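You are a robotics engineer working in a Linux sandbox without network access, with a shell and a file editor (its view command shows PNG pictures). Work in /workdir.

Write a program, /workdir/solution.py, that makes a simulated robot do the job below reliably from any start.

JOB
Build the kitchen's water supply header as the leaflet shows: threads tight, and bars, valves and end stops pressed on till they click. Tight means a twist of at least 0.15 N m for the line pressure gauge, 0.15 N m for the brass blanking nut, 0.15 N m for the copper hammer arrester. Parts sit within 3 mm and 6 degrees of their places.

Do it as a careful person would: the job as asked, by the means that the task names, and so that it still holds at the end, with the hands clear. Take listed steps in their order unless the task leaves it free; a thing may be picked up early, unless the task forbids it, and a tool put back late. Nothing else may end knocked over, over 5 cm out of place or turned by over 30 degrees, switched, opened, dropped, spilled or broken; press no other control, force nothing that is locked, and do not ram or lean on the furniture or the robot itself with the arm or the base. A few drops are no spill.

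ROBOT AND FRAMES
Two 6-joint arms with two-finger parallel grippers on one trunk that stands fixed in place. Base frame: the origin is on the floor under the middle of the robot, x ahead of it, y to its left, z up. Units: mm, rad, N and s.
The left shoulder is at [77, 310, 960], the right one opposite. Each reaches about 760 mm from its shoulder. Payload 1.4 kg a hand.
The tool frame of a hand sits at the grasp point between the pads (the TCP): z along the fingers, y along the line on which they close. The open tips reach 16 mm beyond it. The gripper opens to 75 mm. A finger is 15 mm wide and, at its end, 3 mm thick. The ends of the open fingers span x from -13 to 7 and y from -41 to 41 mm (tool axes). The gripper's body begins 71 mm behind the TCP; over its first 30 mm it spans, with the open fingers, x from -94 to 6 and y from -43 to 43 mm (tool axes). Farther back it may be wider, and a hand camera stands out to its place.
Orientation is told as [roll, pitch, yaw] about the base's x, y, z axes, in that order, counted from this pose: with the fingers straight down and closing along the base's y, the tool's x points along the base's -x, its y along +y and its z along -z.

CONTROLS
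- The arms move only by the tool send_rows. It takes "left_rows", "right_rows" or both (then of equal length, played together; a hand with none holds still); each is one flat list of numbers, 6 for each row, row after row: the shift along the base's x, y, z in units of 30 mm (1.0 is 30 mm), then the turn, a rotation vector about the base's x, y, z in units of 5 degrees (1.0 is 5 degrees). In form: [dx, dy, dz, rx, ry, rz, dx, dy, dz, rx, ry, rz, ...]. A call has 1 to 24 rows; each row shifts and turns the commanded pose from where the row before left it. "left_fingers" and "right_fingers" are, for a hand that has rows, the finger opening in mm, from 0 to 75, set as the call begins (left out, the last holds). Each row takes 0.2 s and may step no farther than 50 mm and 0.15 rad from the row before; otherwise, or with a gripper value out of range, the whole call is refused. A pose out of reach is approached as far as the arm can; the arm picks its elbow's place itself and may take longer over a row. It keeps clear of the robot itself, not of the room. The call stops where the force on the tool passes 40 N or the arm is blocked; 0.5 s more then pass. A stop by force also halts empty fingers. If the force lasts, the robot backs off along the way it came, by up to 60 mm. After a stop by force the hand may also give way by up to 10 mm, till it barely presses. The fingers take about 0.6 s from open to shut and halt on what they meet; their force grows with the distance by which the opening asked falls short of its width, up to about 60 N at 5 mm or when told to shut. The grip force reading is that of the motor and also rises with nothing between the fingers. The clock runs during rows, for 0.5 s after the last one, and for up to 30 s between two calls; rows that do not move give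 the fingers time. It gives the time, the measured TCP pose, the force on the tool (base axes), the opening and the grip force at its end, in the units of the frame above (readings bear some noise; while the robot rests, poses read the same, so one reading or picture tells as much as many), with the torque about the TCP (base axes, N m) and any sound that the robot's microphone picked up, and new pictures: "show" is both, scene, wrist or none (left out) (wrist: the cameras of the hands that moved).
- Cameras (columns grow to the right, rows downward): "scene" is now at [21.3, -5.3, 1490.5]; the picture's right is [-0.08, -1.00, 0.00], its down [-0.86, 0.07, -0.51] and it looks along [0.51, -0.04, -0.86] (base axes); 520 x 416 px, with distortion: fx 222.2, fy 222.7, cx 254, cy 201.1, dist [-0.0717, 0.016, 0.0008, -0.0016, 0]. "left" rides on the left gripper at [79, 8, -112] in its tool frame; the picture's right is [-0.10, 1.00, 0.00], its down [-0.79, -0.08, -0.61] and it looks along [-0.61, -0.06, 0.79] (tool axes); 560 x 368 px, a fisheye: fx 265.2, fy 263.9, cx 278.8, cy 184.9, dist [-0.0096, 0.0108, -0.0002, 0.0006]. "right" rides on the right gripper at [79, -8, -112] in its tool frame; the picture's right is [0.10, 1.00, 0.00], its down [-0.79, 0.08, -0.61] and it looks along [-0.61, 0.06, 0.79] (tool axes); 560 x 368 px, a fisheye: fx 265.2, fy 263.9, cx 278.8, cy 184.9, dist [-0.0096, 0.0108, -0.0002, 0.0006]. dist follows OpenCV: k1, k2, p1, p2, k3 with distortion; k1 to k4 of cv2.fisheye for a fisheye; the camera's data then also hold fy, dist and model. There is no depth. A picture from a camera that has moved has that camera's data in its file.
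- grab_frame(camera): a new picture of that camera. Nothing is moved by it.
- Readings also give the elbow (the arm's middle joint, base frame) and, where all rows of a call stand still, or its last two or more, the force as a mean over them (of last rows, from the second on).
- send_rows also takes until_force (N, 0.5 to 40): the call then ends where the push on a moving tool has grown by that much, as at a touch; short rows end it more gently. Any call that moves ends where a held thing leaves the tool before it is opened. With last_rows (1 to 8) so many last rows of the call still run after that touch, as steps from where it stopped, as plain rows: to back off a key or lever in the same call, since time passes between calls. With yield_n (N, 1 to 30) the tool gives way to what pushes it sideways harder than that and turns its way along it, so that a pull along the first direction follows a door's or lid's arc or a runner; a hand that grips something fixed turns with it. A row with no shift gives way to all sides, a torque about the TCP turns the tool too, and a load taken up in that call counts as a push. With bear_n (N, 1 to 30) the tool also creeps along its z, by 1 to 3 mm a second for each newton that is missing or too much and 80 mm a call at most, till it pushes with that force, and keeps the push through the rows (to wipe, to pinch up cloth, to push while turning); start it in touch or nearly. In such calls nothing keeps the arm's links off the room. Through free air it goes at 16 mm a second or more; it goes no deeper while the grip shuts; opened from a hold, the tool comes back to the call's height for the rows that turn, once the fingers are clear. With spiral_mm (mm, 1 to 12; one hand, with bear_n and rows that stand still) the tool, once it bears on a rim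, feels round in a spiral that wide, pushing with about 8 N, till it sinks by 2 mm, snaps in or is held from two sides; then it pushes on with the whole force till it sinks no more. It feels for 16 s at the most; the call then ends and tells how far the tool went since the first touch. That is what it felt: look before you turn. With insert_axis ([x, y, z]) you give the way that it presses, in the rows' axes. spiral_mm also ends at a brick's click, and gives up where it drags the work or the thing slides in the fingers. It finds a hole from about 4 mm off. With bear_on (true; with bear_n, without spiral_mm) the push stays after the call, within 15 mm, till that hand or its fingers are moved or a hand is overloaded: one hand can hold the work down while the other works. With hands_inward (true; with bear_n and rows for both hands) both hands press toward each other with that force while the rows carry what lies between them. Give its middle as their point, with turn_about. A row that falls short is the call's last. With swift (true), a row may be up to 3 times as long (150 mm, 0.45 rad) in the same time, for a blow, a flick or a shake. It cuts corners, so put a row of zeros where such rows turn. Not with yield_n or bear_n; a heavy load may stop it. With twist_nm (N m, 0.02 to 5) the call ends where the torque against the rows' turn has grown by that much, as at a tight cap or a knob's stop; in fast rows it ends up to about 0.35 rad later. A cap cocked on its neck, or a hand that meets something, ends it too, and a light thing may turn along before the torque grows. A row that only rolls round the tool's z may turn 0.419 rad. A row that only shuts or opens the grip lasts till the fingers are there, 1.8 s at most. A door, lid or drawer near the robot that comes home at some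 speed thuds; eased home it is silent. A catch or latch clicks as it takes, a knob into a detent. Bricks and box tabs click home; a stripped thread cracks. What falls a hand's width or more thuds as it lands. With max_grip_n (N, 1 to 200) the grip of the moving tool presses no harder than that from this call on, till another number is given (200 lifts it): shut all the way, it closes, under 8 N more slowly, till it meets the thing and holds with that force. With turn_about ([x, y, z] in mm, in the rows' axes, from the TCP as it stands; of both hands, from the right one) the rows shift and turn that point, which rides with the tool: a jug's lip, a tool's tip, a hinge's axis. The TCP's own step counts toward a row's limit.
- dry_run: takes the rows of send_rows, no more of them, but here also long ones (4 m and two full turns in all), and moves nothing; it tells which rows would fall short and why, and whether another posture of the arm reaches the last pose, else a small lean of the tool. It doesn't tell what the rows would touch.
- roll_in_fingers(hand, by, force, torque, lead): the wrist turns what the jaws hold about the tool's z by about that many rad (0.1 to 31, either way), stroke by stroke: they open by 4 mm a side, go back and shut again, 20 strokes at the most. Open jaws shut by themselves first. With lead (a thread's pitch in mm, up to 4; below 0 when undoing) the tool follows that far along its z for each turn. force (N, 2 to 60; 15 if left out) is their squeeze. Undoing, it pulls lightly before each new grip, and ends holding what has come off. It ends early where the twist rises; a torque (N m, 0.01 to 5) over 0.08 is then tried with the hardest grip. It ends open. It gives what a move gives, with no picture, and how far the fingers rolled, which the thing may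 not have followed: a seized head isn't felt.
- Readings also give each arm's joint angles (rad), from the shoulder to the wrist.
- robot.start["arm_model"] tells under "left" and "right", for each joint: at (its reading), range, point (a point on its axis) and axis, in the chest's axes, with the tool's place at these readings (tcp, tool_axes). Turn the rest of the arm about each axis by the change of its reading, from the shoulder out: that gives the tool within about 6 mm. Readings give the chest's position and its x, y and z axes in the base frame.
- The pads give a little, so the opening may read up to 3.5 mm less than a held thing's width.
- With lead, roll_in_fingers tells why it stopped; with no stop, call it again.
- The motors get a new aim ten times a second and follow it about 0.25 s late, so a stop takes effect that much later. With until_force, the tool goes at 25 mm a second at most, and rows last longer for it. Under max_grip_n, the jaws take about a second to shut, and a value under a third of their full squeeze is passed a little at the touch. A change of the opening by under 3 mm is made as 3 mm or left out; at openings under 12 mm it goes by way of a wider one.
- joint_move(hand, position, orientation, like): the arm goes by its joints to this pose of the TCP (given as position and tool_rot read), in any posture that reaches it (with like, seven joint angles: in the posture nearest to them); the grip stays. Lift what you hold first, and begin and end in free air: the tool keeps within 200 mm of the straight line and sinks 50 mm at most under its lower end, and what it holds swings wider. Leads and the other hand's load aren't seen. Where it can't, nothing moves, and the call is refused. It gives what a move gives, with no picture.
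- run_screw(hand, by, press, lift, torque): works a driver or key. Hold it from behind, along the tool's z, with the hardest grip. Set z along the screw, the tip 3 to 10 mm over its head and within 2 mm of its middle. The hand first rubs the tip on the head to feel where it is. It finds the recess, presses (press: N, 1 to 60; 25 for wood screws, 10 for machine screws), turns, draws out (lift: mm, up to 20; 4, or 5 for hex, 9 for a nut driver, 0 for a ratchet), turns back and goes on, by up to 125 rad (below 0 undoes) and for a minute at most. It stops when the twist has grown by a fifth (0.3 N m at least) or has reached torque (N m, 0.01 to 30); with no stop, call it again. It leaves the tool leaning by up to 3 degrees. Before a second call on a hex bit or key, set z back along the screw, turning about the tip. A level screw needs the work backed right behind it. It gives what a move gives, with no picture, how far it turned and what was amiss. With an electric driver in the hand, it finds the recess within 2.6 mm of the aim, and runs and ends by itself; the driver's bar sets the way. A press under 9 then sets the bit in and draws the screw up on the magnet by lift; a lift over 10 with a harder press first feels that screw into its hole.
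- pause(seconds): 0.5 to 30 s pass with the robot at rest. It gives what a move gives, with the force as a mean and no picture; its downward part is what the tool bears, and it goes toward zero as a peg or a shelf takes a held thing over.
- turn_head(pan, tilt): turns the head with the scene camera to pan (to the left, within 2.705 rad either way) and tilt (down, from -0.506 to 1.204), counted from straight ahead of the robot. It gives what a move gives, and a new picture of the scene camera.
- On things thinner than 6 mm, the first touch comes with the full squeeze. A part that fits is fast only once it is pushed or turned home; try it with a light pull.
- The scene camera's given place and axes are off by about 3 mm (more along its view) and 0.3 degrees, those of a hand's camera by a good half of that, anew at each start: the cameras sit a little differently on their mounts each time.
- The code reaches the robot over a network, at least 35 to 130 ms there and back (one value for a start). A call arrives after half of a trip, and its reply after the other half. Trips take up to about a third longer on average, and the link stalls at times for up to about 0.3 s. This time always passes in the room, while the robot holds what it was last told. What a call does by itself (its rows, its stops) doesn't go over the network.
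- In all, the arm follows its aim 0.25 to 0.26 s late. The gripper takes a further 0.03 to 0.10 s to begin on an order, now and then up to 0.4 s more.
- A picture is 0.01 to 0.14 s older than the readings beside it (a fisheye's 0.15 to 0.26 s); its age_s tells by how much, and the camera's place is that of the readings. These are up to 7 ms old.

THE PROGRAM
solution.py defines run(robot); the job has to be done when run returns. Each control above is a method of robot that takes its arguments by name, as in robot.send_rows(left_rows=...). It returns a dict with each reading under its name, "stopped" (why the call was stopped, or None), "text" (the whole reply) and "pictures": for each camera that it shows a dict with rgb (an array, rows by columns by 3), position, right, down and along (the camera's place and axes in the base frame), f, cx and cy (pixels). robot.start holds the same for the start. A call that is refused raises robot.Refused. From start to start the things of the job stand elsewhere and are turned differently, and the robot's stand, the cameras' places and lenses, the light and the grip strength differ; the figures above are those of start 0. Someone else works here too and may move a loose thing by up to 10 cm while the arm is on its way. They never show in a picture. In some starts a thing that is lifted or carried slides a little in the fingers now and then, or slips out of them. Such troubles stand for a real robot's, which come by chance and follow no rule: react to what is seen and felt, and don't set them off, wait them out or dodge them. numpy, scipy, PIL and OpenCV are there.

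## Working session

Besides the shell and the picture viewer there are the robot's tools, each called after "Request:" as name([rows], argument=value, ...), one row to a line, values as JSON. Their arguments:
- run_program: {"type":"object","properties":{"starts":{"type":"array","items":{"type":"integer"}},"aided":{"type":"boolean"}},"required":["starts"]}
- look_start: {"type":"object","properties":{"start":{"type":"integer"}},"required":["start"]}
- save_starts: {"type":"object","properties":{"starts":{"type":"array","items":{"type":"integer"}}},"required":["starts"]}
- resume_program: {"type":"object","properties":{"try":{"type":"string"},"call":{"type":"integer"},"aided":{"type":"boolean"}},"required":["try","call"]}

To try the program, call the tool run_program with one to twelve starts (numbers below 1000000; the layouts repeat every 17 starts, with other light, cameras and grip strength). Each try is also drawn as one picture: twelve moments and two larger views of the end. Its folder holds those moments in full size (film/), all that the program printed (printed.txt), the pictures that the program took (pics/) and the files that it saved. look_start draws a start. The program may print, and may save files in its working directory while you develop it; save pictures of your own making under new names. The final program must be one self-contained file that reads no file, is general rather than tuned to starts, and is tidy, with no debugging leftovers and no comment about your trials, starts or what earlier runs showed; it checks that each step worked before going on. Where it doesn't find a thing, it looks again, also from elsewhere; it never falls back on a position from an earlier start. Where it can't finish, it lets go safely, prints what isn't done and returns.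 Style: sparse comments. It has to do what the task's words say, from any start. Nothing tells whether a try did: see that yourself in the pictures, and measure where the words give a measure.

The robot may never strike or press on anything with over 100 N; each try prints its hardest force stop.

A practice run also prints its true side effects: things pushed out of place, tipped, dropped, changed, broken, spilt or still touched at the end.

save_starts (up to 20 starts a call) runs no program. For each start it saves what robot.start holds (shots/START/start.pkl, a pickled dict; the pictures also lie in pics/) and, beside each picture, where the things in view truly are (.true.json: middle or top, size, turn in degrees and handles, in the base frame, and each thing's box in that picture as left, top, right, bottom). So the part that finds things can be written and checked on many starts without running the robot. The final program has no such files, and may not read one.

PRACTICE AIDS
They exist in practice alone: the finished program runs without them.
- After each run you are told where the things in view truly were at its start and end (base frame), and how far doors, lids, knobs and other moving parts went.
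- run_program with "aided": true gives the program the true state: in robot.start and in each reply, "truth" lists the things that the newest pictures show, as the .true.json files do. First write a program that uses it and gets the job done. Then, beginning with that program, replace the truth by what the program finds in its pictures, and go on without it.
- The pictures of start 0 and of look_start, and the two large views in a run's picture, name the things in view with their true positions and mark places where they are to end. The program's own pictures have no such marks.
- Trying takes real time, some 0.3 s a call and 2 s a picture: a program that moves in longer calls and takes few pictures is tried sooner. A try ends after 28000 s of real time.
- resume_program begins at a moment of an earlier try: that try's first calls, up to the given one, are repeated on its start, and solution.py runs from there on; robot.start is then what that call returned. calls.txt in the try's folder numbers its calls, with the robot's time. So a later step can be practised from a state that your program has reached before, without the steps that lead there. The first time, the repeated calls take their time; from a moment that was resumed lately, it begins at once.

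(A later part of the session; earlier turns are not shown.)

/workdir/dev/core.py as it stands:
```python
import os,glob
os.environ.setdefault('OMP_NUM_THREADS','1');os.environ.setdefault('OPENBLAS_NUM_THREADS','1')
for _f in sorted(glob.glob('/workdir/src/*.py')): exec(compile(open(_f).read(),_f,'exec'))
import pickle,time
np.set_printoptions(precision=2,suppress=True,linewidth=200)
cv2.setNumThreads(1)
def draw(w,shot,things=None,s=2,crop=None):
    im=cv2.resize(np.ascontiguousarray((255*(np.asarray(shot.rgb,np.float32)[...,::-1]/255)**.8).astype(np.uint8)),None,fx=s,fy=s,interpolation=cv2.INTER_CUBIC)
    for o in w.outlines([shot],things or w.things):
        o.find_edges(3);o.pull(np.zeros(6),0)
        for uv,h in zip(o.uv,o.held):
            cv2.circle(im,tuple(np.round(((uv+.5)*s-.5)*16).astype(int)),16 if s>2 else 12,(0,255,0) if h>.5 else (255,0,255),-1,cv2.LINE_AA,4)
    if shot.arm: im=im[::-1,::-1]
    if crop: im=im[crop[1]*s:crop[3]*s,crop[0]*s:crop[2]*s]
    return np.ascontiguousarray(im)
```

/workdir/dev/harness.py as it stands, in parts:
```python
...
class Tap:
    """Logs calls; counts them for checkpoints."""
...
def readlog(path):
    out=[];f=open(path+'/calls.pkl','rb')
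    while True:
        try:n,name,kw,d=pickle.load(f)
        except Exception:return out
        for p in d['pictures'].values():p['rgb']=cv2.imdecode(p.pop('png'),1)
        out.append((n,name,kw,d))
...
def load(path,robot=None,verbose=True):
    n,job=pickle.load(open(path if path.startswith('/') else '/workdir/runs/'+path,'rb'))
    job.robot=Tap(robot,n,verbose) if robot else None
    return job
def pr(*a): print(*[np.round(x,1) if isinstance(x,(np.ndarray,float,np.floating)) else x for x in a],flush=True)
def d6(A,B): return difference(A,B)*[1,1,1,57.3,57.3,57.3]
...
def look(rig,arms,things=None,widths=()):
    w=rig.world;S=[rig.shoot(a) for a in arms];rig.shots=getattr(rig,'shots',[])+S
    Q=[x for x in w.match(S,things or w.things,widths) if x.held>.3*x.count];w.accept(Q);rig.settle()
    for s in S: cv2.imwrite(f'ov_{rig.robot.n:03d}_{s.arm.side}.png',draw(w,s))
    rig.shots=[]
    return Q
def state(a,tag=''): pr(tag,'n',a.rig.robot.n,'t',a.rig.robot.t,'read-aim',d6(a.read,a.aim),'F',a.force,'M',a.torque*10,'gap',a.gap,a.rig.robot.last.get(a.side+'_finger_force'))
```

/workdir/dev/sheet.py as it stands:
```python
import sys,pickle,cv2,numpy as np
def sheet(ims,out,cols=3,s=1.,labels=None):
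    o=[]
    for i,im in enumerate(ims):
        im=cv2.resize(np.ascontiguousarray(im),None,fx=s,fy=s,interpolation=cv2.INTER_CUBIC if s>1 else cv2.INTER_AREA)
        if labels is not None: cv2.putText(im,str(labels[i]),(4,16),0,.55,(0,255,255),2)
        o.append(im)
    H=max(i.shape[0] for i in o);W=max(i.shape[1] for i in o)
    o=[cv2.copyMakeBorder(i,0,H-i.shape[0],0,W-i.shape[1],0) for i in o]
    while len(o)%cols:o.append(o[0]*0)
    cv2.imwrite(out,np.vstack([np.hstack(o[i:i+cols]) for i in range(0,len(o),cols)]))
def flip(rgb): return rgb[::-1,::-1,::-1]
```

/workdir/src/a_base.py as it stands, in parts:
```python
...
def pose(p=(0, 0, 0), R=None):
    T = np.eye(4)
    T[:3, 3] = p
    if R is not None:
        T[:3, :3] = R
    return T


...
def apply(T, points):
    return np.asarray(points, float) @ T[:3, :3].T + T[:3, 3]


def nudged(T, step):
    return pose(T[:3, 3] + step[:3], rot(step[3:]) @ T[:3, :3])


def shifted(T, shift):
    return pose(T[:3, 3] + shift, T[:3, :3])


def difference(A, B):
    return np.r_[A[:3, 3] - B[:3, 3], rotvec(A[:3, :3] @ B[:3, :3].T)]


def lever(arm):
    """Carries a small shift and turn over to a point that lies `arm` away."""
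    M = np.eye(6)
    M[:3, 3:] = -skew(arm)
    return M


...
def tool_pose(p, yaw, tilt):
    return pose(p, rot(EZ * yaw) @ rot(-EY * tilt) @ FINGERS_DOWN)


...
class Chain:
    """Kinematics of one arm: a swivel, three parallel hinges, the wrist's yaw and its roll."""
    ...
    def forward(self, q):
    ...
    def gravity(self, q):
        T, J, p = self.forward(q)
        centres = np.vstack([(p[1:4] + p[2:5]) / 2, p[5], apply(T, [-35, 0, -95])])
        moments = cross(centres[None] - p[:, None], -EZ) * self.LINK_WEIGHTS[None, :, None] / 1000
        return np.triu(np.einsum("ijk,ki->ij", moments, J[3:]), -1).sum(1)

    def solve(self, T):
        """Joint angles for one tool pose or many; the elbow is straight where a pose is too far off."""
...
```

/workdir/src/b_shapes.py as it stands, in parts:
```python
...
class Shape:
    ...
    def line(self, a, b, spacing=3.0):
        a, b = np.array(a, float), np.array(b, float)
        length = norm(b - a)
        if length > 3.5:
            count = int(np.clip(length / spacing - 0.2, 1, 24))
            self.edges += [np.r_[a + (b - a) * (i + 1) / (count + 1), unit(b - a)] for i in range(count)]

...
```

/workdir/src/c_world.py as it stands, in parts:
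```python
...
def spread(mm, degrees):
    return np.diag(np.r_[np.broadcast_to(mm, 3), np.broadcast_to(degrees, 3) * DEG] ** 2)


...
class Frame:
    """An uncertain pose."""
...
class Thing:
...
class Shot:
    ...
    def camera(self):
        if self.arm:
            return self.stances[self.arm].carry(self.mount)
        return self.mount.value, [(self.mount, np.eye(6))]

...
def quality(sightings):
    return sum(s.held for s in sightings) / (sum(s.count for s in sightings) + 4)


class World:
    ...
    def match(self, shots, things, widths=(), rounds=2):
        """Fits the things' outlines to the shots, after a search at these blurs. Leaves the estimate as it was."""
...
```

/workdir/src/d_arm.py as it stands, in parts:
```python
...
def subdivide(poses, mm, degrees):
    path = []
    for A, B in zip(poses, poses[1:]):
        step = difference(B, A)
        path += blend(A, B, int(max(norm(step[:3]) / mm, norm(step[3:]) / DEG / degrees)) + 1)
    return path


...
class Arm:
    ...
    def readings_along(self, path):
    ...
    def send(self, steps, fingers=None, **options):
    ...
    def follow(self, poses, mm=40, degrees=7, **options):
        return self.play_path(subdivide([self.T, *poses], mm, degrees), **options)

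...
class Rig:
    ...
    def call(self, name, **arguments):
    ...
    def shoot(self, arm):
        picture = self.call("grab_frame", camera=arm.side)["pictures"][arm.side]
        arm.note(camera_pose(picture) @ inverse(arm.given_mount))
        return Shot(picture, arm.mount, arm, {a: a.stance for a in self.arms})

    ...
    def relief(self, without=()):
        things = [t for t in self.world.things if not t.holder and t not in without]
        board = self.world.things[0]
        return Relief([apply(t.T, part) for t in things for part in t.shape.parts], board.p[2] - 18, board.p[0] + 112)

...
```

```bash
cd /workdir/runs/007_start3; head -20 printed.txt; cat calls.txt | tail -35 | head -12; ls; cd ../../dev; python3 -c "
from sheet import *
import glob
sheet([cv2.imread(f) for f in sorted(glob.glob('../runs/007_start3/ov_*'))],'../v/a.png',3,.55)"
```

```text
hover n 44 t 68.3 read-aim [-0.1  0.1  0.6 -0.5 -0.1 -0.2] F [0.  0.  0.2] M [-0.5  0.1  0.1] gap 39.9 0.1
[ 1.1  0.4 -0.5  0.1 -0.3  0.1]
at n 49 t 72.7 read-aim [-0.3 -0.8 -0.8 -0.5  0.1  0. ] F [0.1 0.6 0. ] M [0.  0.2 0.1] gap 39.9 0.1
shut n 50 t 73.7 read-aim [-0.4 -0.6 -0.5 -0.2  0.1 -0.1] F [-0.3 -0.4  0.3] M [0.3 0.3 0.5] gap 14.9 55.9
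lifted n 51 t 75.5 read-aim [-11.9  -0.8 -13.7  -0.3   3.2  -0. ] F [-1.3  0.5 -3. ] M [0.2 0.2 0.5] gap 14.9 55.6
inhand [-1.3  0.1  0.1  0.1 -0.7  0.1] 0.7
over n 54 t 85.0 read-aim [-8.6  3.8 -7.3  1.3  2.   0.2] F [ 0.2  0.5 -1.4] M [-0.2  0.7  0. ] gap 14.9 55.3
inhand [-0.2  0.2  0.3 -0.1 -0.5  0.1] 0.4 [-10.4   4.1  23.9   1.3   1.5   0. ]
inhand [ 0.  -0.  -0.   0.   0.1 -0. ] 0.7 [-10.4   4.   23.9   1.2   1.6   0. ]
[-4.3  0.6 22.1  0.1  0.8 -0.3]
 n 58 t 89.8 read-aim [-12.    4.3 -12.    1.5   2.8  -0.1] F [-5.9  3.2 -1.6] M [0.4 0.1 0.4] gap 14.9 55.9
[-2.   0.6 22.6  0.2  0.7 -0. ]
 n 59 t 90.6 read-aim [-13.9   3.7 -16.3   1.7   3.5  -0.2] F [-4.   3.4 -2.6] M [-0.3  0.7 -0.2] gap 14.9 56.6
[-1.2  0.6 23.2  0.2  0.5  0.1]
 n 60 t 91.4 read-aim [-14.4   4.6 -20.    1.8   4.   -0. ] F [ 1.  -0.8 -0.4] M [ 0.2  1.3 -0.1] gap 14.9 56.3
[-0.9  0.4 24.3  0.1  0.4  0.1]
 n 61 t 92.2 read-aim [-14.9   5.  -22.6   2.    4.3   0. ] F [ 7.7 -4.3 -3.8] M [2.5 1.  0.8] gap 14.9 56.1
inhand [ 0.1 -0.   0.2  0.1 -0.1  0.1] 0.5 [-1.7  0.6 22.5  0.1  0.5 -0. ]
== checkpoint over at call 63 t=92.2
[-1.5  0.6 21.6  0.1  0.5 -0. ]
41 61.9 s send_rows
42 62.0 s grab_frame
43 64.8 s send_rows
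44 68.3 s send_rows
45 68.4 s grab_frame
46 70.2 s send_rows
47 71.0 s send_rows
48 71.8 s send_rows
49 72.7 s send_rows
50 73.7 s send_rows
51 75.5 s send_rows
52 75.6 s grab_frame
calls.pkl
calls.txt
ck_over.pkl
film
film.png
ov_045_left.png
ov_052_left.png
ov_055_left.png
ov_057_right.png
ov_063_left.png
ov_063_right.png
ov_075_left.png
ov_075_right.png
pics
printed.txt
solution.py
```

View /workdir/v/a.png

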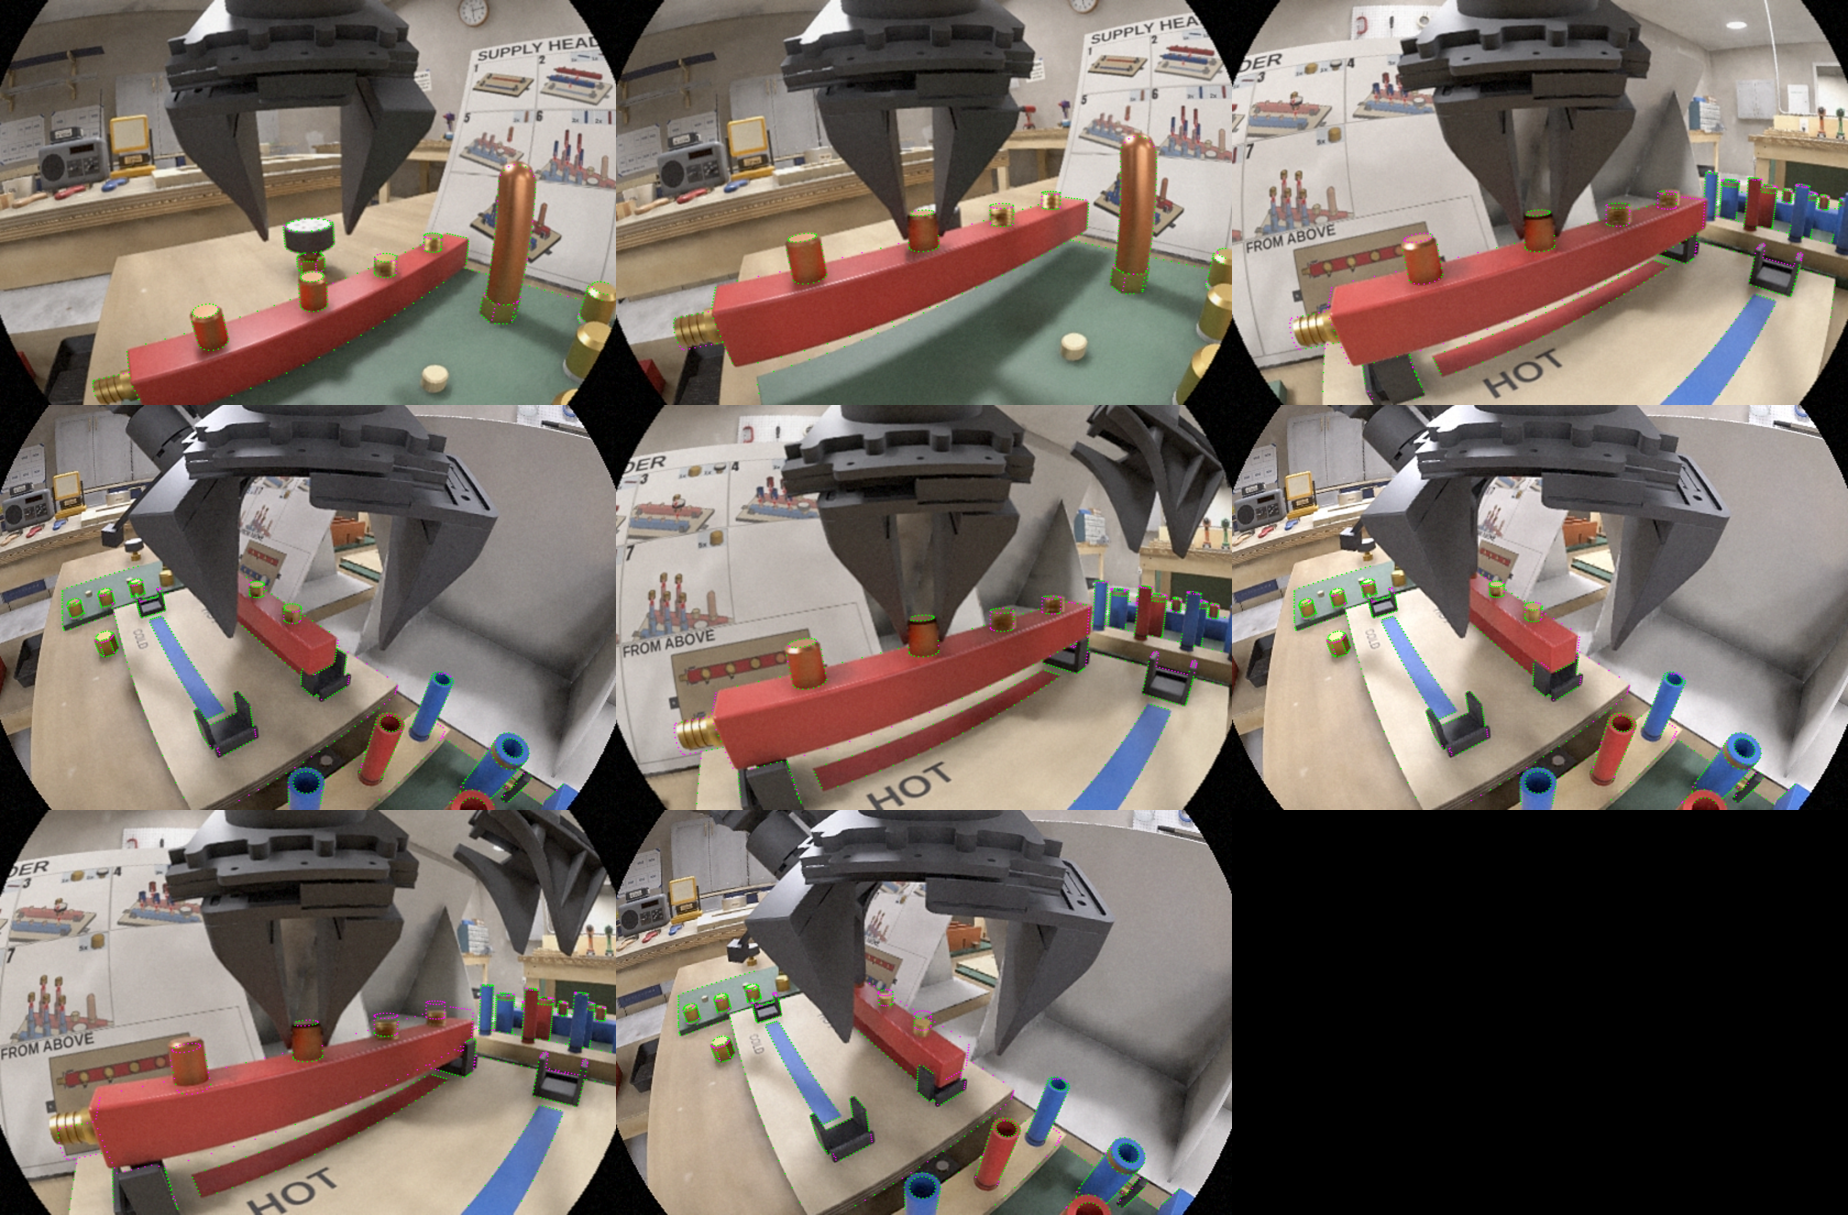

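```bash
cd /workdir; cat > dev/jl.py <<'E'
import sys; sys.path.insert(0,'/workdir/dev')
from harness import *
def rd(d,side): return pose(d[side+'_position'],Rotation.from_euler('xyz',d[side+'_tool_rot']).as_matrix()@FINGERS_DOWN)
def series(paths,side):
    L=readlog(paths[0]);c=Chain(L[0][3],side);aim=c.start_tool;out=[];calls={}
    for p in paths:
        for x in readlog(p)[1:]:
            calls={k:v for k,v in calls.items() if k<x[0]};calls[x[0]]=x
    for n,name,kw,d in calls.values():
        if name=='send_rows' and side+'_rows' in kw:
            for r in np.reshape(kw[side+'_rows'],(-1,6)):aim=nudged(aim,r*np.r_[[30]*3,[5*DEG]*3])
            qa,qr=c.solve(aim),c.solve(rd(d,side));J=c.forward(qr)[1].copy();J[:3]/=1000
            out.append((n,qa,qr,J,np.r_[d[side+'_wrist_force'],d[side+'_ft_torque']],d))
    return out
if __name__=='__main__':
    for n,qa,qr,J,W,d in series(['/workdir/runs/'+p for p in sys.argv[2:]],sys.argv[1]):
        if n>43:print(n,'dq',(qa-qr)/DEG,'q',qr/DEG,'Jz',J[2],W[:3])
E
python3 dev/jl.py left 006_start3 007_start3; python3 - <<'E'
import sys; sys.path.insert(0,'/workdir/dev')
from harness import *
print(readlog('/workdir/runs/007_start3')[-3][3]['text'])
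E
```

```text
44 dq [ 0.23  0.3  -0.17  0.15  0.57  0.31] q [  3.45  22.01 117.07  20.67 128.44  64.23] Jz [ 0.   -0.37 -0.27 -0.06  0.07  0.  ] [0.  0.  0.2]
46 dq [-0.05  0.32 -0.17 -0.25  0.37 -0.13] q [  3.9   27.04 119.63  13.49 128.82  64.85] Jz [ 0.   -0.36 -0.24 -0.06  0.07  0.  ] [-0.7  0.3  0.4]
47 dq [-0.11  0.38 -0.2  -0.39  0.48 -0.15] q [  3.69  27.31 119.49  13.39 129.07  64.74] Jz [ 0.   -0.37 -0.24 -0.06  0.07  0.  ] [-1.   0.9  0.6]
48 dq [-0.08  0.15 -0.03 -0.51  0.58 -0.14] q [  3.59  27.6  119.28  13.37 129.09  64.7 ] Jz [ 0.   -0.37 -0.24 -0.06  0.07  0.  ] [-0.6  0.   0.7]
49 dq [ 0.08 -0.01 -0.01 -0.1   0.49 -0.16] q [  3.68  27.53 119.45  12.84 129.27  64.73] Jz [ 0.   -0.37 -0.24 -0.06  0.07  0.  ] [0.1 0.6 0. ]
50 dq [-0.01  0.01 -0.08  0.01  0.2  -0.  ] q [  3.77  27.51 119.52  12.73 129.56  64.56] Jz [ 0.   -0.37 -0.24 -0.06  0.07  0.  ] [-0.3 -0.4  0.3]
51 dq [-0.05 -1.38 -0.73 -1.18  0.47 -0.2 ] q [  3.77  23.29 117.27  22.45 129.07  64.72] Jz [ 0.   -0.36 -0.25 -0.05  0.07  0.  ] [-1.3  0.5 -3. ]
53 dq [-0.09 -0.64 -0.98 -3.87 -0.35 -0.07] q [23.94 27.1  76.31 27.27 94.53 10.81] Jz [-0.   -0.53 -0.41 -0.15  0.    0.  ] [ 5.8 -2.6 -1.9]
54 dq [-0.17  0.04 -0.53 -1.88 -0.46 -0.13] q [27.41 48.11 74.67 15.96 88.87  1.92] Jz [-0.   -0.56 -0.36 -0.13 -0.    0.  ] [ 0.2  0.5 -1.4]
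58 dq [-0.18 -0.04 -1.01 -2.11 -0.12 -0.06] q [26.94 48.9  74.44 14.18 88.04  1.87] Jz [-0.   -0.57 -0.37 -0.13 -0.01  0.  ] [-5.9  3.2 -1.6]
59 dq [-0.29 -0.47 -0.84 -2.54 -0.04 -0.13] q [27.04 49.21 73.79 14.4  88.4   1.94] Jz [-0.   -0.57 -0.37 -0.13 -0.    0.  ] [-4.   3.4 -2.6]
60 dq [-0.23 -0.84 -0.73 -2.79 -0.05 -0.25] q [26.98 49.16 73.85 14.21 88.48  2.02] Jz [-0.   -0.57 -0.37 -0.13 -0.    0.  ] [ 1.  -0.8 -0.4]
61 dq [-0.2  -1.11 -0.6  -3.03 -0.01 -0.31] q [26.96 49.06 73.83 14.22 88.43  1.96] Jz [-0.   -0.57 -0.37 -0.13 -0.    0.  ] [ 7.7 -4.3 -3.8]
64 dq [-0.21 -0.97 -0.46 -3.32 -0.02 -0.31] q [26.97 49.15 73.99 13.98 88.44  1.96] Jz [-0.   -0.57 -0.37 -0.13 -0.    0.  ] [ 2.1 -0.2  2. ]
65 dq [-0.2  -0.59 -0.61 -3.32 -0.02 -0.3 ] q [26.96 49.01 74.43 13.45 88.44  1.95] Jz [-0.   -0.57 -0.37 -0.13 -0.    0.  ] [ 0.9 -0.6  2.5]
66 dq [-0.22 -0.44 -0.17 -4.02  0.03 -0.32] q [26.98 49.09 74.27 13.63 88.39  1.97] Jz [-0.   -0.57 -0.37 -0.13 -0.    0.  ] [-1.   1.   1.9]
67 dq [-0.24 -0.07 -0.22 -4.16  0.01 -0.33] q [27.   48.97 74.59 13.26 88.41  1.97] Jz [-0.   -0.57 -0.37 -0.13 -0.    0.  ] [-0.4  1.1  3.6]
68 dq [-0.2   0.14  0.03 -4.63  0.04 -0.3 ] q [26.96 49.01 74.6  13.22 88.38  1.94] Jz [-0.   -0.57 -0.37 -0.13 -0.    0.  ] [-1.9  1.2  4.2]
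69 dq [-0.24  0.26  0.09 -4.29 -0.15 -0.4 ] q [27.   49.15 74.79 12.37 88.57  2.04] Jz [-0.   -0.57 -0.37 -0.13 -0.    0.  ] [-0.8 -1.2  0.2]
70 dq [-0.29  0.21  0.05 -3.87 -0.17 -0.34] q [27.05 49.46 75.07 11.44 88.59  1.98] Jz [-0.   -0.57 -0.37 -0.14 -0.    0.  ] [-3.1 -0.4  3.3]
71 dq [-0.33  0.33  0.07 -3.68 -0.17 -0.19] q [27.09 49.61 75.28 10.75 88.59  1.84] Jz [-0.   -0.57 -0.37 -0.14 -0.    0.  ] [-5.   1.7  1.3]
72 dq [-0.34  0.58  0.36 -4.22 -0.17 -0.2 ] q [27.1  49.63 75.21 10.79 88.59  1.84] Jz [-0.   -0.57 -0.37 -0.14 -0.    0.  ] [-2.6  0.1  3.3]
73 dq [-0.32  0.82  0.42 -4.51 -0.16 -0.19] q [27.08 49.68 75.37 10.59 88.58  1.83] Jz [-0.   -0.57 -0.37 -0.14 -0.    0.  ] [-6.3  2.5  6.1]
time: 101.2
left_position: [585.3, 25.3, 836.7]
left_tool_rot: [-0.056, -0.773, -0.428]
left_wrist_force: [-6.3, 2.5, 6.1]
left_ft_torque: [0.24, 0.04, 0.06]
left_finger_gap: 14.9
left_finger_force: 55.7
left_joint angles: [0.473, 0.866, 0.0, 1.316, 0.185, 1.546, 0.033]
left_elbow: [257.1, 199.2, 1130.9]
right_position: [518.5, -175.4, 873.0]
right_tool_rot: [0.063, -0.391, 0.693]
right_wrist_force: [-1.7, -0.7, 0.7]
right_ft_torque: [0.01, 0.07, -0.01]
right_finger_gap: 75.0
right_finger_force: 0.0
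right_joint angles: [0.225, 0.693, 0.0, 1.316, 0.806, 1.342, -0.442]
right_elbow: [243.8, -258.0, 1163.0]
left joints allow a turn about the tool's z of: [2.094, -1.92]
chest position: [-0.2, 0.1, 959.9]
chest axes: [[1.0, 0.0, 0.0002], [0.0, 1.0, 0.0], [-0.0002, 0.0, 1.0]]
head pan, tilt: [0.002, 0.948]
```

```bash
cd /workdir; cat > solution.py <<'E'
import sys; sys.path.insert(0,'/workdir/dev')
from harness import *
def run(robot):
    rig=load('006_start3/ck_cal3.pkl',robot);w=rig.world;a=rig.left
    board=w.things[0];tip=np.array([7,0,16.])
    T=tool_pose(apply(board.T,[20,20,0]),-25*DEG,38*DEG)@pose(-tip)
    a.go(shifted(T,EZ*3),rig.relief(),down=40,fingers=0,rest=1);state(a,'hover');look(rig,[a])
    def show(tag):
        qa,qr=a.chain.solve(a.aim),a.q
        print(tag,'dq',(qa-qr)/DEG,'move',d6(a.read,r0),'F',a.force,a.torque,flush=True)
    r0=a.chain.forward(a.readings_along([T])[0])[0];q0=a.chain.solve(r0)
    J=lever(r0[:3,:3]@tip)@a.chain.forward(q0)[1];J[:3]/=1000;print(J[:3])
    K=np.array([80,80,80,10,10,10.])
    def aimq(q):
        P=subdivide([a.aim,a.chain.forward(q)[0]],20,4);P=[a.aim]+P
        return a.send([difference(B,A) for A,B in zip(P,P[1:])]+[np.zeros(6)]*2)
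    for F in (0,1,2,4,6,9,12,16,20,12,6,2,0):
        r=aimq(q0+J[:3].T@[0,0,-F]/K);show(F)
        if F in (2,20):
            o=a.T;S=rig.shoot(a);t=Thing('board','',board.shape,w.add(Frame(board.T),spread(6,1.5)));w.things[0]=t;Q=w.match([S],[t],(6,3,1.5));w.things[0]=board
            pr('  seen shift',quality(Q),d6(S.camera()[0]@Q[0].T,board.T) if Q else None,d6(o,T))
        if r['stopped']:break
    a.follow([shifted(T,EZ*20)],rest=1);show('up')
    r=a.follow([shifted(T,-EZ*30)],mm=5,until_force=3);show('until3')
    a.send([np.zeros(6)]*3);show('still')
    a.send([[0,0,15,0,0,0]]+[np.zeros(6)]*2);show('up15')
    a.follow([shifted(T,EZ*2)],rest=1);show('near')
    for b in (5,15):
        try:
            a.send([np.zeros(6)]*10,bear_n=b,insert_axis=[0,0,-1]);show('bear%d'%b)
        except robot.Refused as e: print('refused',e)
        a.send([np.zeros(6)]*3);show('still')
    a.send([[0,0,15,0,0,0]]+[np.zeros(6)]*2);show('up15')
    a.send([[0,0,30,0,0,0]]+[np.zeros(6)]*2);show('up30')
E
```

```text
(no output)
```

Request:
resume_program(try="006_start3", call=43)

```text
start 3: the program ran to its end; ended at 106 s after 29 calls; force stops 0; side effects: none; picture: runs/008_start3/film.png
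truly, at the start (base frame, mm): red test pipe middle [373.0, -213.0, 787.0], turned -92.0 degrees; red test pipe middle [541.0, -220.0, 787.0], turned -92.0 degrees; blue test pipe middle [429.0, -215.0, 787.0], turned -92.0 degrees; blue test pipe middle [597.0, -222.0, 787.0], turned -92.0 degrees; blue test pipe middle [485.0, -217.0, 787.0], turned -92.0 degrees; red header bar middle [470.0, 356.0, 773.0], turned 4.0 degrees; red push-fit valve middle [370.0, -285.0, 779.0], turned -2.0 degrees; brass end stop middle [370.0, 206.0, 763.0], turned -86.0 degrees; red push-fit valve middle [538.0, -292.0, 779.0], turned -2.0 degrees; brass end stop middle [537.0, 219.0, 763.0], turned -86.0 degrees; blue header bar middle [479.0, -355.0, 773.0], turned -2.0 degrees; blue push-fit valve middle [426.0, -287.0, 779.0], turned -2.0 degrees; brass end stop middle [426.0, 211.0, 763.0], turned -86.0 degrees; blue push-fit valve middle [594.0, -294.0, 779.0], turned -2.0 degrees; brass end stop middle [593.0, 223.0, 763.0], turned -86.0 degrees; blue push-fit valve middle [482.0, -289.0, 779.0], turned -2.0 degrees
truly, at the end (base frame, mm): red test pipe middle [373.0, -213.0, 787.0], turned -92.0 degrees; red test pipe middle [541.0, -220.0, 787.0], turned -92.0 degrees; blue test pipe middle [429.0, -215.0, 787.0], turned -92.0 degrees; blue test pipe middle [597.0, -222.0, 787.0], turned -92.0 degrees; blue test pipe middle [485.0, -217.0, 787.0], turned -92.0 degrees; red header bar middle [470.0, 356.0, 773.0], turned 4.0 degrees; red push-fit valve middle [370.0, -285.0, 779.0], turned -2.0 degrees; brass end stop middle [370.0, 206.0, 763.0], turned -86.0 degrees; red push-fit valve middle [538.0, -292.0, 779.0], turned -2.0 degrees; brass end stop middle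 [537.0, 219.0, 763.0], turned -86.0 degrees; blue header bar middle [479.0, -355.0, 773.0], turned -2.0 degrees; blue push-fit valve middle [426.0, -287.0, 779.0], turned -2.0 degrees; brass end stop middle [426.0, 211.0, 763.0], turned -86.0 degrees; blue push-fit valve middle [594.0, -294.0, 779.0], turned -2.0 degrees; brass end stop middle [593.0, 223.0, 763.0], turned -86.0 degrees; blue push-fit valve middle [482.0, -289.0, 779.0], turned -2.0 degrees
76  1.74 -0.3 ] F [-1.2 -1.2 15.3] [ 0.05 -0.03  0.03]
20 dq [-0.21  7.13  5.4  12.33 -0.12 -0.24] move [-7.53  1.28 -8.84  1.03  2.07 -0.37] F [-1.2  0.  19.6] [ 0.04 -0.1   0.02]
  seen shift 0.7 [-5.7  2.6 -8.   0.6  1.4 -0.3] [-6.9  2.7 -8.7  1.   2.1 -0.2]
12 dq [-0.07  4.21  3.44  7.16 -0.05 -0.21] move [-4.23  1.08 -5.34  0.62  1.37 -0.13] F [-0.4  0.8 12.1] [0.04 0.03 0.  ]
6 dq [-0.11  2.24  1.47  3.7   0.08 -0.04] move [-3.13 -0.02 -2.64  0.28  0.7  -0.26] F [0.8 0.1 7.1] [-0.03  0.07 -0.04]
2 dq [-0.06  0.86  0.25  1.19 -0.01 -0.08] move [-2.13  0.48 -1.24  0.16  0.38 -0.03] F [-0.4  0.4  2.4] [ 0.02 -0.05  0.07]
  seen shift 0.7 [-0.4 -0.  -0.2 -0.   0.1 -0.1] [-2.3  0.5 -1.5  0.1  0.4 -0.1]
0 dq [-0.02  0.17 -0.29  0.11 -0.01  0.02] move [-0.73  0.28  0.16  0.02 -0.   -0.03] F [-1.4 -0.3 -0.3] [-0.04  0.01  0.03]
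up dq [-0.01 -0.67 -0.71  0.65  0.22  0.01] move [-2.93  1.58 11.06  0.3   0.63 -0.11] F [-2.9  2.5  0.1] [-0.03  0.01  0.02]
  #63 stopped in row 1 (left hand): the force on the tool changed by as much as was asked; the commanded pose now lies on the row's line, as far along as the tool got ["stopped in row 1 (left hand): the force on the tool changed by as much as was asked; the commanded pose now lies on the row's line, as far along as the tool got"]
until3 dq [0. 0. 0. 0. 0. 0.] move [-3.53  0.68 10.86  0.3   0.51 -0.18] F [-0.4  0.3  0.3] [-0.05  0.   -0.01]
still dq [ 0.01 -0.03 -0.17  0.36 -0.09 -0.06] move [-3.13  0.78 10.36  0.24  0.35 -0.07] F [ 1.2  0.  -0.5] [ 0.01 -0.02 -0.04]
up15 dq [ 0.08 -0.54 -0.51  0.65 -0.01  0.01] move [-4.83  2.38 18.96  0.52  0.85 -0.11] F [-0.2 -0.1 -1.1] [ 0.   -0.04  0.02]
near dq [ 0.09  0.51  0.56 -0.55  0.12 -0.04] move [ 2.77 -1.22  9.66 -0.3  -0.5   0.03] F [ 3.2 -2.  -0.3] [0.06 0.09 0.05]
bear5 dq [0. 0. 0. 0. 0. 0.] move [ 3.07 -1.12 -1.54 -0.3  -0.5   0.03] F [-3.3  2.3  5.6] [0.04 0.04 0.06]
still dq [0. 0. 0. 0. 0. 0.] move [ 3.07 -1.12 -1.54 -0.3  -0.5   0.03] F [-3.9  2.2  5.7] [0.05 0.09 0.  ]
bear15 dq [0. 0. 0. 0. 0. 0.] move [ 2.87 -1.12 -3.34 -0.19 -0.47  0.16] F [-10.6   5.5  16. ] [0.03 0.1  0.01]
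still dq [ 0.   -0.01 -0.    0.01  0.    0.  ] move [ 2.87 -1.12 -3.44 -0.19 -0.47  0.16] F [-11.    6.1  15.5] [0.09 0.13 0.01]
up15 dq [ 0.02 -1.63 -0.4   2.03  0.01  0.01] move [ 3.17 -1.12 -2.14 -0.19 -0.47  0.16] F [-3.5  1.7  9.9] [0.2  0.15 0.07]
up30 dq [ 0.13 -4.42 -2.08  6.4   0.16  0.09] move [ 3.17 -0.22  0.06 -0.2  -0.35  0.13] F [ 0.3  0.1 -0.3] [ 0.   -0.05  0.07]
```

```bash
cd /workdir; cat runs/008_start3/printed.txt
```

```text
hover n 44 t 69.1 read-aim [ 0.6 -1.   2.4  0.1 -0.2 -0.2] F [-4.7  3.   1.1] M [-0.5 -0.3 -0.3] gap 0.0 39.2
[[-0.29 -0.17 -0.31 -0.2   0.09 -0.02]
 [-0.5   0.1   0.18  0.12  0.16 -0.05]
 [ 0.   -0.55 -0.34 -0.12  0.    0.  ]]
0 dq [-0.08  0.14  0.31 -0.29 -0.    0.21] move [ 0.67 -1.12  2.56  0.05 -0.19 -0.24] F [-0.9  0.5  0.2] [ 0.04  0.   -0.01]
1 dq [-0.11  0.46  0.12  0.35 -0.14 -0.11] move [-2.03  0.28 -0.84  0.24  0.35  0.04] F [-1.3  0.2  0.5] [ 0.03 -0.05 -0.02]
2 dq [-0.04  0.81  0.41  0.97  0.02 -0.08] move [-2.13  0.58 -1.24  0.2   0.48 -0.03] F [-1.6  0.6  2. ] [-0.04 -0.01 -0.03]
  seen shift 0.7 [-0.2  0.1  0.1 -0.   0.1 -0.1] [-2.2  0.6 -1.2  0.2  0.5 -0. ]
4 dq [-0.12  1.53  0.93  2.32 -0.09 -0.09] move [-2.73  0.28 -1.94  0.32  0.56 -0.07] F [-0.1 -0.6  4. ] [ 0.05 -0.05  0.01]
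6 dq [-0.11  2.03  2.02  3.05 -0.11 -0.07] move [-2.73  0.38 -2.74  0.54  0.91 -0.11] F [-1.1  2.5  4.7] [-0.1  -0.04 -0.02]
9 dq [-0.09  3.24  2.41  5.51 -0.15 -0.09] move [-3.33  0.88 -3.84  0.54  0.91 -0.11] F [-0.7 -1.2 10.3] [-0.06 -0.04  0.02]
12 dq [-0.04  4.4   2.96  7.63  0.1  -0.12] move [-4.63  1.28 -5.34  0.47  1.24 -0.26] F [-0.3 -1.  12.3] [-0.01 -0.13  0.04]
16 dq [-0.08  5.74  4.36  9.75  0.04 -0.17] move [-5.83  1.48 -6.74  0.76  1.74 -0.3 ] F [-1.2 -1.2 15.3] [ 0.05 -0.03  0.03]
20 dq [-0.21  7.13  5.4  12.33 -0.12 -0.24] move [-7.53  1.28 -8.84  1.03  2.07 -0.37] F [-1.2  0.  19.6] [ 0.04 -0.1   0.02]
  seen shift 0.7 [-5.7  2.6 -8.   0.6  1.4 -0.3] [-6.9  2.7 -8.7  1.   2.1 -0.2]
12 dq [-0.07  4.21  3.44  7.16 -0.05 -0.21] move [-4.23  1.08 -5.34  0.62  1.37 -0.13] F [-0.4  0.8 12.1] [0.04 0.03 0.  ]
6 dq [-0.11  2.24  1.47  3.7   0.08 -0.04] move [-3.13 -0.02 -2.64  0.28  0.7  -0.26] F [0.8 0.1 7.1] [-0.03  0.07 -0.04]
2 dq [-0.06  0.86  0.25  1.19 -0.01 -0.08] move [-2.13  0.48 -1.24  0.16  0.38 -0.03] F [-0.4  0.4  2.4] [ 0.02 -0.05  0.07]
  seen shift 0.7 [-0.4 -0.  -0.2 -0.   0.1 -0.1] [-2.3  0.5 -1.5  0.1  0.4 -0.1]
0 dq [-0.02  0.17 -0.29  0.11 -0.01  0.02] move [-0.73  0.28  0.16  0.02 -0.   -0.03] F [-1.4 -0.3 -0.3] [-0.04  0.01  0.03]
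up dq [-0.01 -0.67 -0.71  0.65  0.22  0.01] move [-2.93  1.58 11.06  0.3   0.63 -0.11] F [-2.9  2.5  0.1] [-0.03  0.01  0.02]
  #63 stopped in row 1 (left hand): the force on the tool changed by as much as was asked; the commanded pose now lies on the row's line, as far along as the tool got ["stopped in row 1 (left hand): the force on the tool changed by as much as was asked; the commanded pose now lies on the row's line, as far along as the tool got"]
until3 dq [0. 0. 0. 0. 0. 0.] move [-3.53  0.68 10.86  0.3   0.51 -0.18] F [-0.4  0.3  0.3] [-0.05  0.   -0.01]
still dq [ 0.01 -0.03 -0.17  0.36 -0.09 -0.06] move [-3.13  0.78 10.36  0.24  0.35 -0.07] F [ 1.2  0.  -0.5] [ 0.01 -0.02 -0.04]
up15 dq [ 0.08 -0.54 -0.51  0.65 -0.01  0.01] move [-4.83  2.38 18.96  0.52  0.85 -0.11] F [-0.2 -0.1 -1.1] [ 0.   -0.04  0.02]
near dq [ 0.09  0.51  0.56 -0.55  0.12 -0.04] move [ 2.77 -1.22  9.66 -0.3  -0.5   0.03] F [ 3.2 -2.  -0.3] [0.06 0.09 0.05]
bear5 dq [0. 0. 0. 0. 0. 0.] move [ 3.07 -1.12 -1.54 -0.3  -0.5   0.03] F [-3.3  2.3  5.6] [0.04 0.04 0.06]
still dq [0. 0. 0. 0. 0. 0.] move [ 3.07 -1.12 -1.54 -0.3  -0.5   0.03] F [-3.9  2.2  5.7] [0.05 0.09 0.  ]
bear15 dq [0. 0. 0. 0. 0. 0.] move [ 2.87 -1.12 -3.34 -0.19 -0.47  0.16] F [-10.6   5.5  16. ] [0.03 0.1  0.01]
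still dq [ 0.   -0.01 -0.    0.01  0.    0.  ] move [ 2.87 -1.12 -3.44 -0.19 -0.47  0.16] F [-11.    6.1  15.5] [0.09 0.13 0.01]
up15 dq [ 0.02 -1.63 -0.4   2.03  0.01  0.01] move [ 3.17 -1.12 -2.14 -0.19 -0.47  0.16] F [-3.5  1.7  9.9] [0.2  0.15 0.07]
up30 dq [ 0.13 -4.42 -2.08  6.4   0.16  0.09] move [ 3.17 -0.22  0.06 -0.2  -0.35  0.13] F [ 0.3  0.1 -0.3] [ 0.   -0.05  0.07]
```

```bash
cd /workdir
cat > solution.py <<'E'
import sys; sys.path.insert(0,'/workdir/dev')
from harness import *
def run(robot):
    robot=Tap(robot,verbose=True);rig=Rig(robot);rng=np.random.default_rng(1)
    def goto(qs,n,rest):
        kw={};S={}
        for a,q in zip(rig.arms,qs):
            qa=a.chain.solve(a.aim);P=[a.aim]+[a.chain.forward(x)[0] for x in np.linspace(qa,q,n+1)[1:]]
            kw[a.side+'_rows']=[float(v) for v in (np.array([difference(B,A) for A,B in zip(P,P[1:])]+[np.zeros(6)]*rest)/np.r_[[30]*3,[5*DEG]*3]).ravel()];a.aim=P[-1]
        rig.call('send_rows',**kw)
    for p,y,t in (((400,300,960),0,25),((590,130,930),-10,50),((330,330,900),20,10)):
        q0=[a.chain.solve(tool_pose(np.array(p)*[1,a.sign,1],a.sign*y*DEG,t*DEG)) for a in rig.arms];goto(q0,16,2)
        d=np.zeros((2,6))
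        for i in range(45):
            d=d*.8+rng.normal(size=(2,6))*DEG*rng.choice([.3,.8,1.6]);n=int(rng.choice([1,1,3,6]))
            goto(q0+d,max(n,2 if abs(d).max()>2.5*DEG else 1),0)
            if i%9==0: goto(q0+d,3,0)
E
```

```text
(no output)
```

Request:
run_program(starts=[3,8])

```text
start 3: the program ran to its end; ended at 193 s after 153 calls; force stops 0; side effects: none; picture: runs/009_start3/film.png
truly, at the start (base frame, mm): red test pipe middle [373.0, -213.0, 787.0], turned -92.0 degrees; red test pipe middle [541.0, -220.0, 787.0], turned -92.0 degrees; blue test pipe middle [429.0, -215.0, 787.0], turned -92.0 degrees; blue test pipe middle [597.0, -222.0, 787.0], turned -92.0 degrees; blue test pipe middle [485.0, -217.0, 787.0], turned -92.0 degrees; red header bar middle [470.0, 356.0, 773.0], turned 4.0 degrees; red push-fit valve middle [370.0, -285.0, 779.0], turned -2.0 degrees; brass end stop middle [370.0, 206.0, 763.0], turned -86.0 degrees; red push-fit valve middle [538.0, -292.0, 779.0], turned -2.0 degrees; brass end stop middle [537.0, 219.0, 763.0], turned -86.0 degrees; blue header bar middle [479.0, -355.0, 773.0], turned -2.0 degrees; blue push-fit valve middle [426.0, -287.0, 779.0], turned -2.0 degrees; brass end stop middle [426.0, 211.0, 763.0], turned -86.0 degrees; blue push-fit valve middle [594.0, -294.0, 779.0], turned -2.0 degrees; brass end stop middle [593.0, 223.0, 763.0], turned -86.0 degrees; blue push-fit valve middle [482.0, -289.0, 779.0], turned -2.0 degrees
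truly, at the end (base frame, mm): red test pipe middle [373.0, -213.0, 787.0], turned -92.0 degrees; red test pipe middle [541.0, -220.0, 787.0], turned -92.0 degrees; blue test pipe middle [429.0, -215.0, 787.0], turned -92.0 degrees; blue test pipe middle [597.0, -222.0, 787.0], turned -92.0 degrees; blue test pipe middle [485.0, -217.0, 787.0], turned -92.0 degrees; red header bar middle [470.0, 356.0, 773.0], turned 4.0 degrees; red push-fit valve middle [370.0, -285.0, 779.0], turned -2.0 degrees; brass end stop middle [370.0, 206.0, 763.0], turned -86.0 degrees; red push-fit valve middle [538.0, -292.0, 779.0], turned -2.0 degrees; brass end stop middle [537.0, 219.0, 763.0], turned -86.0 degrees; blue header bar middle [479.0, -355.0, 773.0], turned -2.0 degrees; blue push-fit valve middle [426.0, -287.0, 779.0], turned -2.0 degrees; brass end stop middle [426.0, 211.0, 763.0], turned -86.0 degrees; blue push-fit valve middle [594.0, -294.0, 779.0], turned -2.0 degrees; brass end stop middle [593.0, 223.0, 763.0], turned -86.0 degrees; blue push-fit valve middle [482.0, -289.0, 779.0], turned -2.0 degrees

start 8: the program ran to its end; ended at 186 s after 153 calls; force stops 0; side effects: none; picture: runs/009_start8/film.png
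truly, at the start (base frame, mm): red test pipe middle [407.0, -194.0, 787.0], turned -86.0 degrees; red test pipe middle [575.0, -181.0, 787.0], turned -86.0 degrees; blue test pipe middle [463.0, -190.0, 787.0], turned -86.0 degrees; blue test pipe middle [631.0, -177.0, 787.0], turned -86.0 degrees; blue test pipe middle [519.0, -186.0, 787.0], turned -86.0 degrees; red header bar middle [529.0, 425.0, 773.0], turned 0.0 degrees; red push-fit valve middle [413.0, -266.0, 779.0], turned 4.0 degrees; brass end stop middle [418.0, 283.0, 763.0], turned -90.0 degrees; red push-fit valve middle [580.0, -253.0, 779.0], turned 4.0 degrees; brass end stop middle [586.0, 283.0, 763.0], turned -90.0 degrees; blue header bar middle [528.0, -323.0, 773.0], turned 4.0 degrees; blue push-fit valve middle [468.0, -262.0, 779.0], turned 4.0 degrees; brass end stop middle [474.0, 283.0, 763.0], turned -90.0 degrees; blue push-fit valve middle [636.0, -249.0, 779.0], turned 4.0 degrees; brass end stop middle [642.0, 283.0, 763.0], turned -90.0 degrees; blue push-fit valve middle [524.0, -257.0, 779.0], turned 4.0 degrees
truly, at the end (base frame, mm): red test pipe middle [407.0, -194.0, 787.0], turned -86.0 degrees; red test pipe middle [575.0, -181.0, 787.0], turned -86.0 degrees; blue test pipe middle [463.0, -190.0, 787.0], turned -86.0 degrees; blue test pipe middle [631.0, -177.0, 787.0], turned -86.0 degrees; blue test pipe middle [519.0, -186.0, 787.0], turned -86.0 degrees; red header bar middle [529.0, 425.0, 773.0], turned 0.0 degrees; red push-fit valve middle [413.0, -266.0, 779.0], turned 4.0 degrees; brass end stop middle [418.0, 283.0, 763.0], turned -90.0 degrees; red push-fit valve middle [580.0, -253.0, 779.0], turned 4.0 degrees; brass end stop middle [586.0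, 283.0, 763.0], turned -90.0 degrees; blue header bar middle [528.0, -323.0, 773.0], turned 4.0 degrees; blue push-fit valve middle [468.0, -262.0, 779.0], turned 4.0 degrees; brass end stop middle [474.0, 283.0, 763.0], turned -90.0 degrees; blue push-fit valve middle [636.0, -249.0, 779.0], turned 4.0 degrees; brass end stop middle [642.0, 283.0, 763.0], turned -90.0 degrees; blue push-fit valve middle [524.0, -257.0, 779.0], turned 4.0 degrees
```

```bash
cd /workdir; cat >> dev/sheet.py <<'E'
def scatter(sets,xr,yr,W=280,H=240,label='',gx=1,gy=.5,lines=False):
    im=np.full((H,W,3),255,np.uint8);f=lambda x,y:(int((x-xr[0])/(xr[1]-xr[0])*W),int(H-(y-yr[0])/(yr[1]-yr[0])*H))
    for x in np.arange(np.ceil(xr[0]/gx),xr[1]/gx)*gx:cv2.line(im,f(x,yr[0]),f(x,yr[1]),(120,)*3 if abs(x)<1e-9 else (225,)*3)
    for y in np.arange(np.ceil(yr[0]/gy),yr[1]/gy)*gy:cv2.line(im,f(xr[0],y),f(xr[1],y),(120,)*3 if abs(y)<1e-9 else (225,)*3)
    for (X,Y),c in zip(sets,[(0,0,220),(0,150,0),(220,0,0),(0,150,200),(200,0,200),(0,0,0)]*9):
        for x,y in zip(X,Y):cv2.circle(im,f(x,y),2,c,-1)
        if lines:cv2.polylines(im,[np.array([f(x,y) for x,y in zip(X,Y)])],False,c)
    cv2.putText(im,label,(3,12),0,.4,(0,0,0));cv2.rectangle(im,(0,0),(W-1,H-1),(0,0,0));return im
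E
cat > /tmp/a.py <<'E'
import sys; sys.path.insert(0,'/workdir/dev')
from jl import *
from sheet import *
ims=[]
for run in ('009_start3','009_start8'):
  for side in ('left','right'):
    S=series(['/workdir/runs/'+run],side);qa=np.array([s[1] for s in S])/DEG;qr=np.array([s[2] for s in S])/DEG
    mv=np.diff(qr,axis=0,prepend=qr[:1]);e=qa-qr
    c=Chain(readlog('/workdir/runs/'+run)[0][3],side);print([c.gravity(S[k*51+1][2]) for k in range(3)])
    for j in range(6): ims.append(scatter([(mv[k*51+1:k*51+51,j],e[k*51+1:k*51+51,j]) for k in range(3)],(-3,3),(-1.5,1.5),label=f'{run} {side} j{j+1}'))
    print((qr[1:]-qr[:-1])[[1,10,19,28,37]])
sheet(ims,'/workdir/v/a.png',6)
E
python3 /tmp/a.py
```

```text
[array([ 0.  ,  6.  ,  5.59,  0.69, -0.01,  0.  ]), array([ 0.  , 10.23,  6.02,  1.22, -0.05,  0.  ]), array([ 0.  ,  5.27,  5.01,  0.31, -0.01, -0.  ])]
[[ 0.   -0.02  0.    0.02  0.    0.  ]
 [ 0.22 -0.69  0.15  2.92 -2.38 -3.72]
 [ 1.28 -0.9  -0.08 -0.19 -0.12 -1.26]
 [-1.97 -1.03  0.22 -0.74  1.53  1.97]
 [ 0.59  2.32 -0.5   2.71  0.32 -0.27]]
[array([ 0.  ,  5.82,  5.55,  0.64,  0.  , -0.  ]), array([ 0.  , 10.19,  6.01,  1.22, -0.05, -0.  ]), array([ 0.  ,  5.37,  5.  ,  0.3 , -0.01, -0.  ])]
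[[ 0.02 -0.   -0.02  0.02  0.01  0.02]
 [ 0.89  3.44 -0.94 -2.36  0.29 -1.08]
 [ 0.36 -0.11 -0.67  0.43 -0.35  0.39]
 [-0.11  0.43 -2.19  1.07 -0.35  0.53]
 [-0.81  1.14  0.08 -1.32 -0.92 -0.11]]
[array([ 0.  ,  5.93,  5.59,  0.69, -0.01,  0.  ]), array([ 0.  , 10.19,  6.01,  1.22, -0.05,  0.  ]), array([ 0.  ,  5.32,  4.99,  0.3 , -0.01, -0.  ])]
[[ 0.12 -0.09  0.19 -0.21  0.26  0.05]
 [ 0.65 -1.26  0.89  2.37 -1.85 -3.52]
 [ 1.38 -1.11 -0.12 -0.27 -0.07 -1.27]
 [-1.98 -1.46  0.29 -0.38  1.89  2.21]
 [ 0.4   2.4  -0.52  2.43  0.15 -0.92]]
[array([ 0.  ,  5.82,  5.55,  0.65,  0.  , -0.  ]), array([ 0.  , 10.19,  6.01,  1.22, -0.04,  0.  ]), array([ 0.  ,  5.37,  5.  ,  0.3 , -0.02,  0.  ])]
[[ 0.02  0.02 -0.   -0.02  0.01  0.02]
 [ 1.04  3.39 -0.65 -2.83  0.42 -0.62]
 [ 0.35 -0.73  0.05 -0.3  -0.04  0.65]
 [-0.    0.51 -1.9   1.11 -0.24  0.62]
 [-0.96  1.02  0.02 -1.18 -1.23 -0.49]]
```

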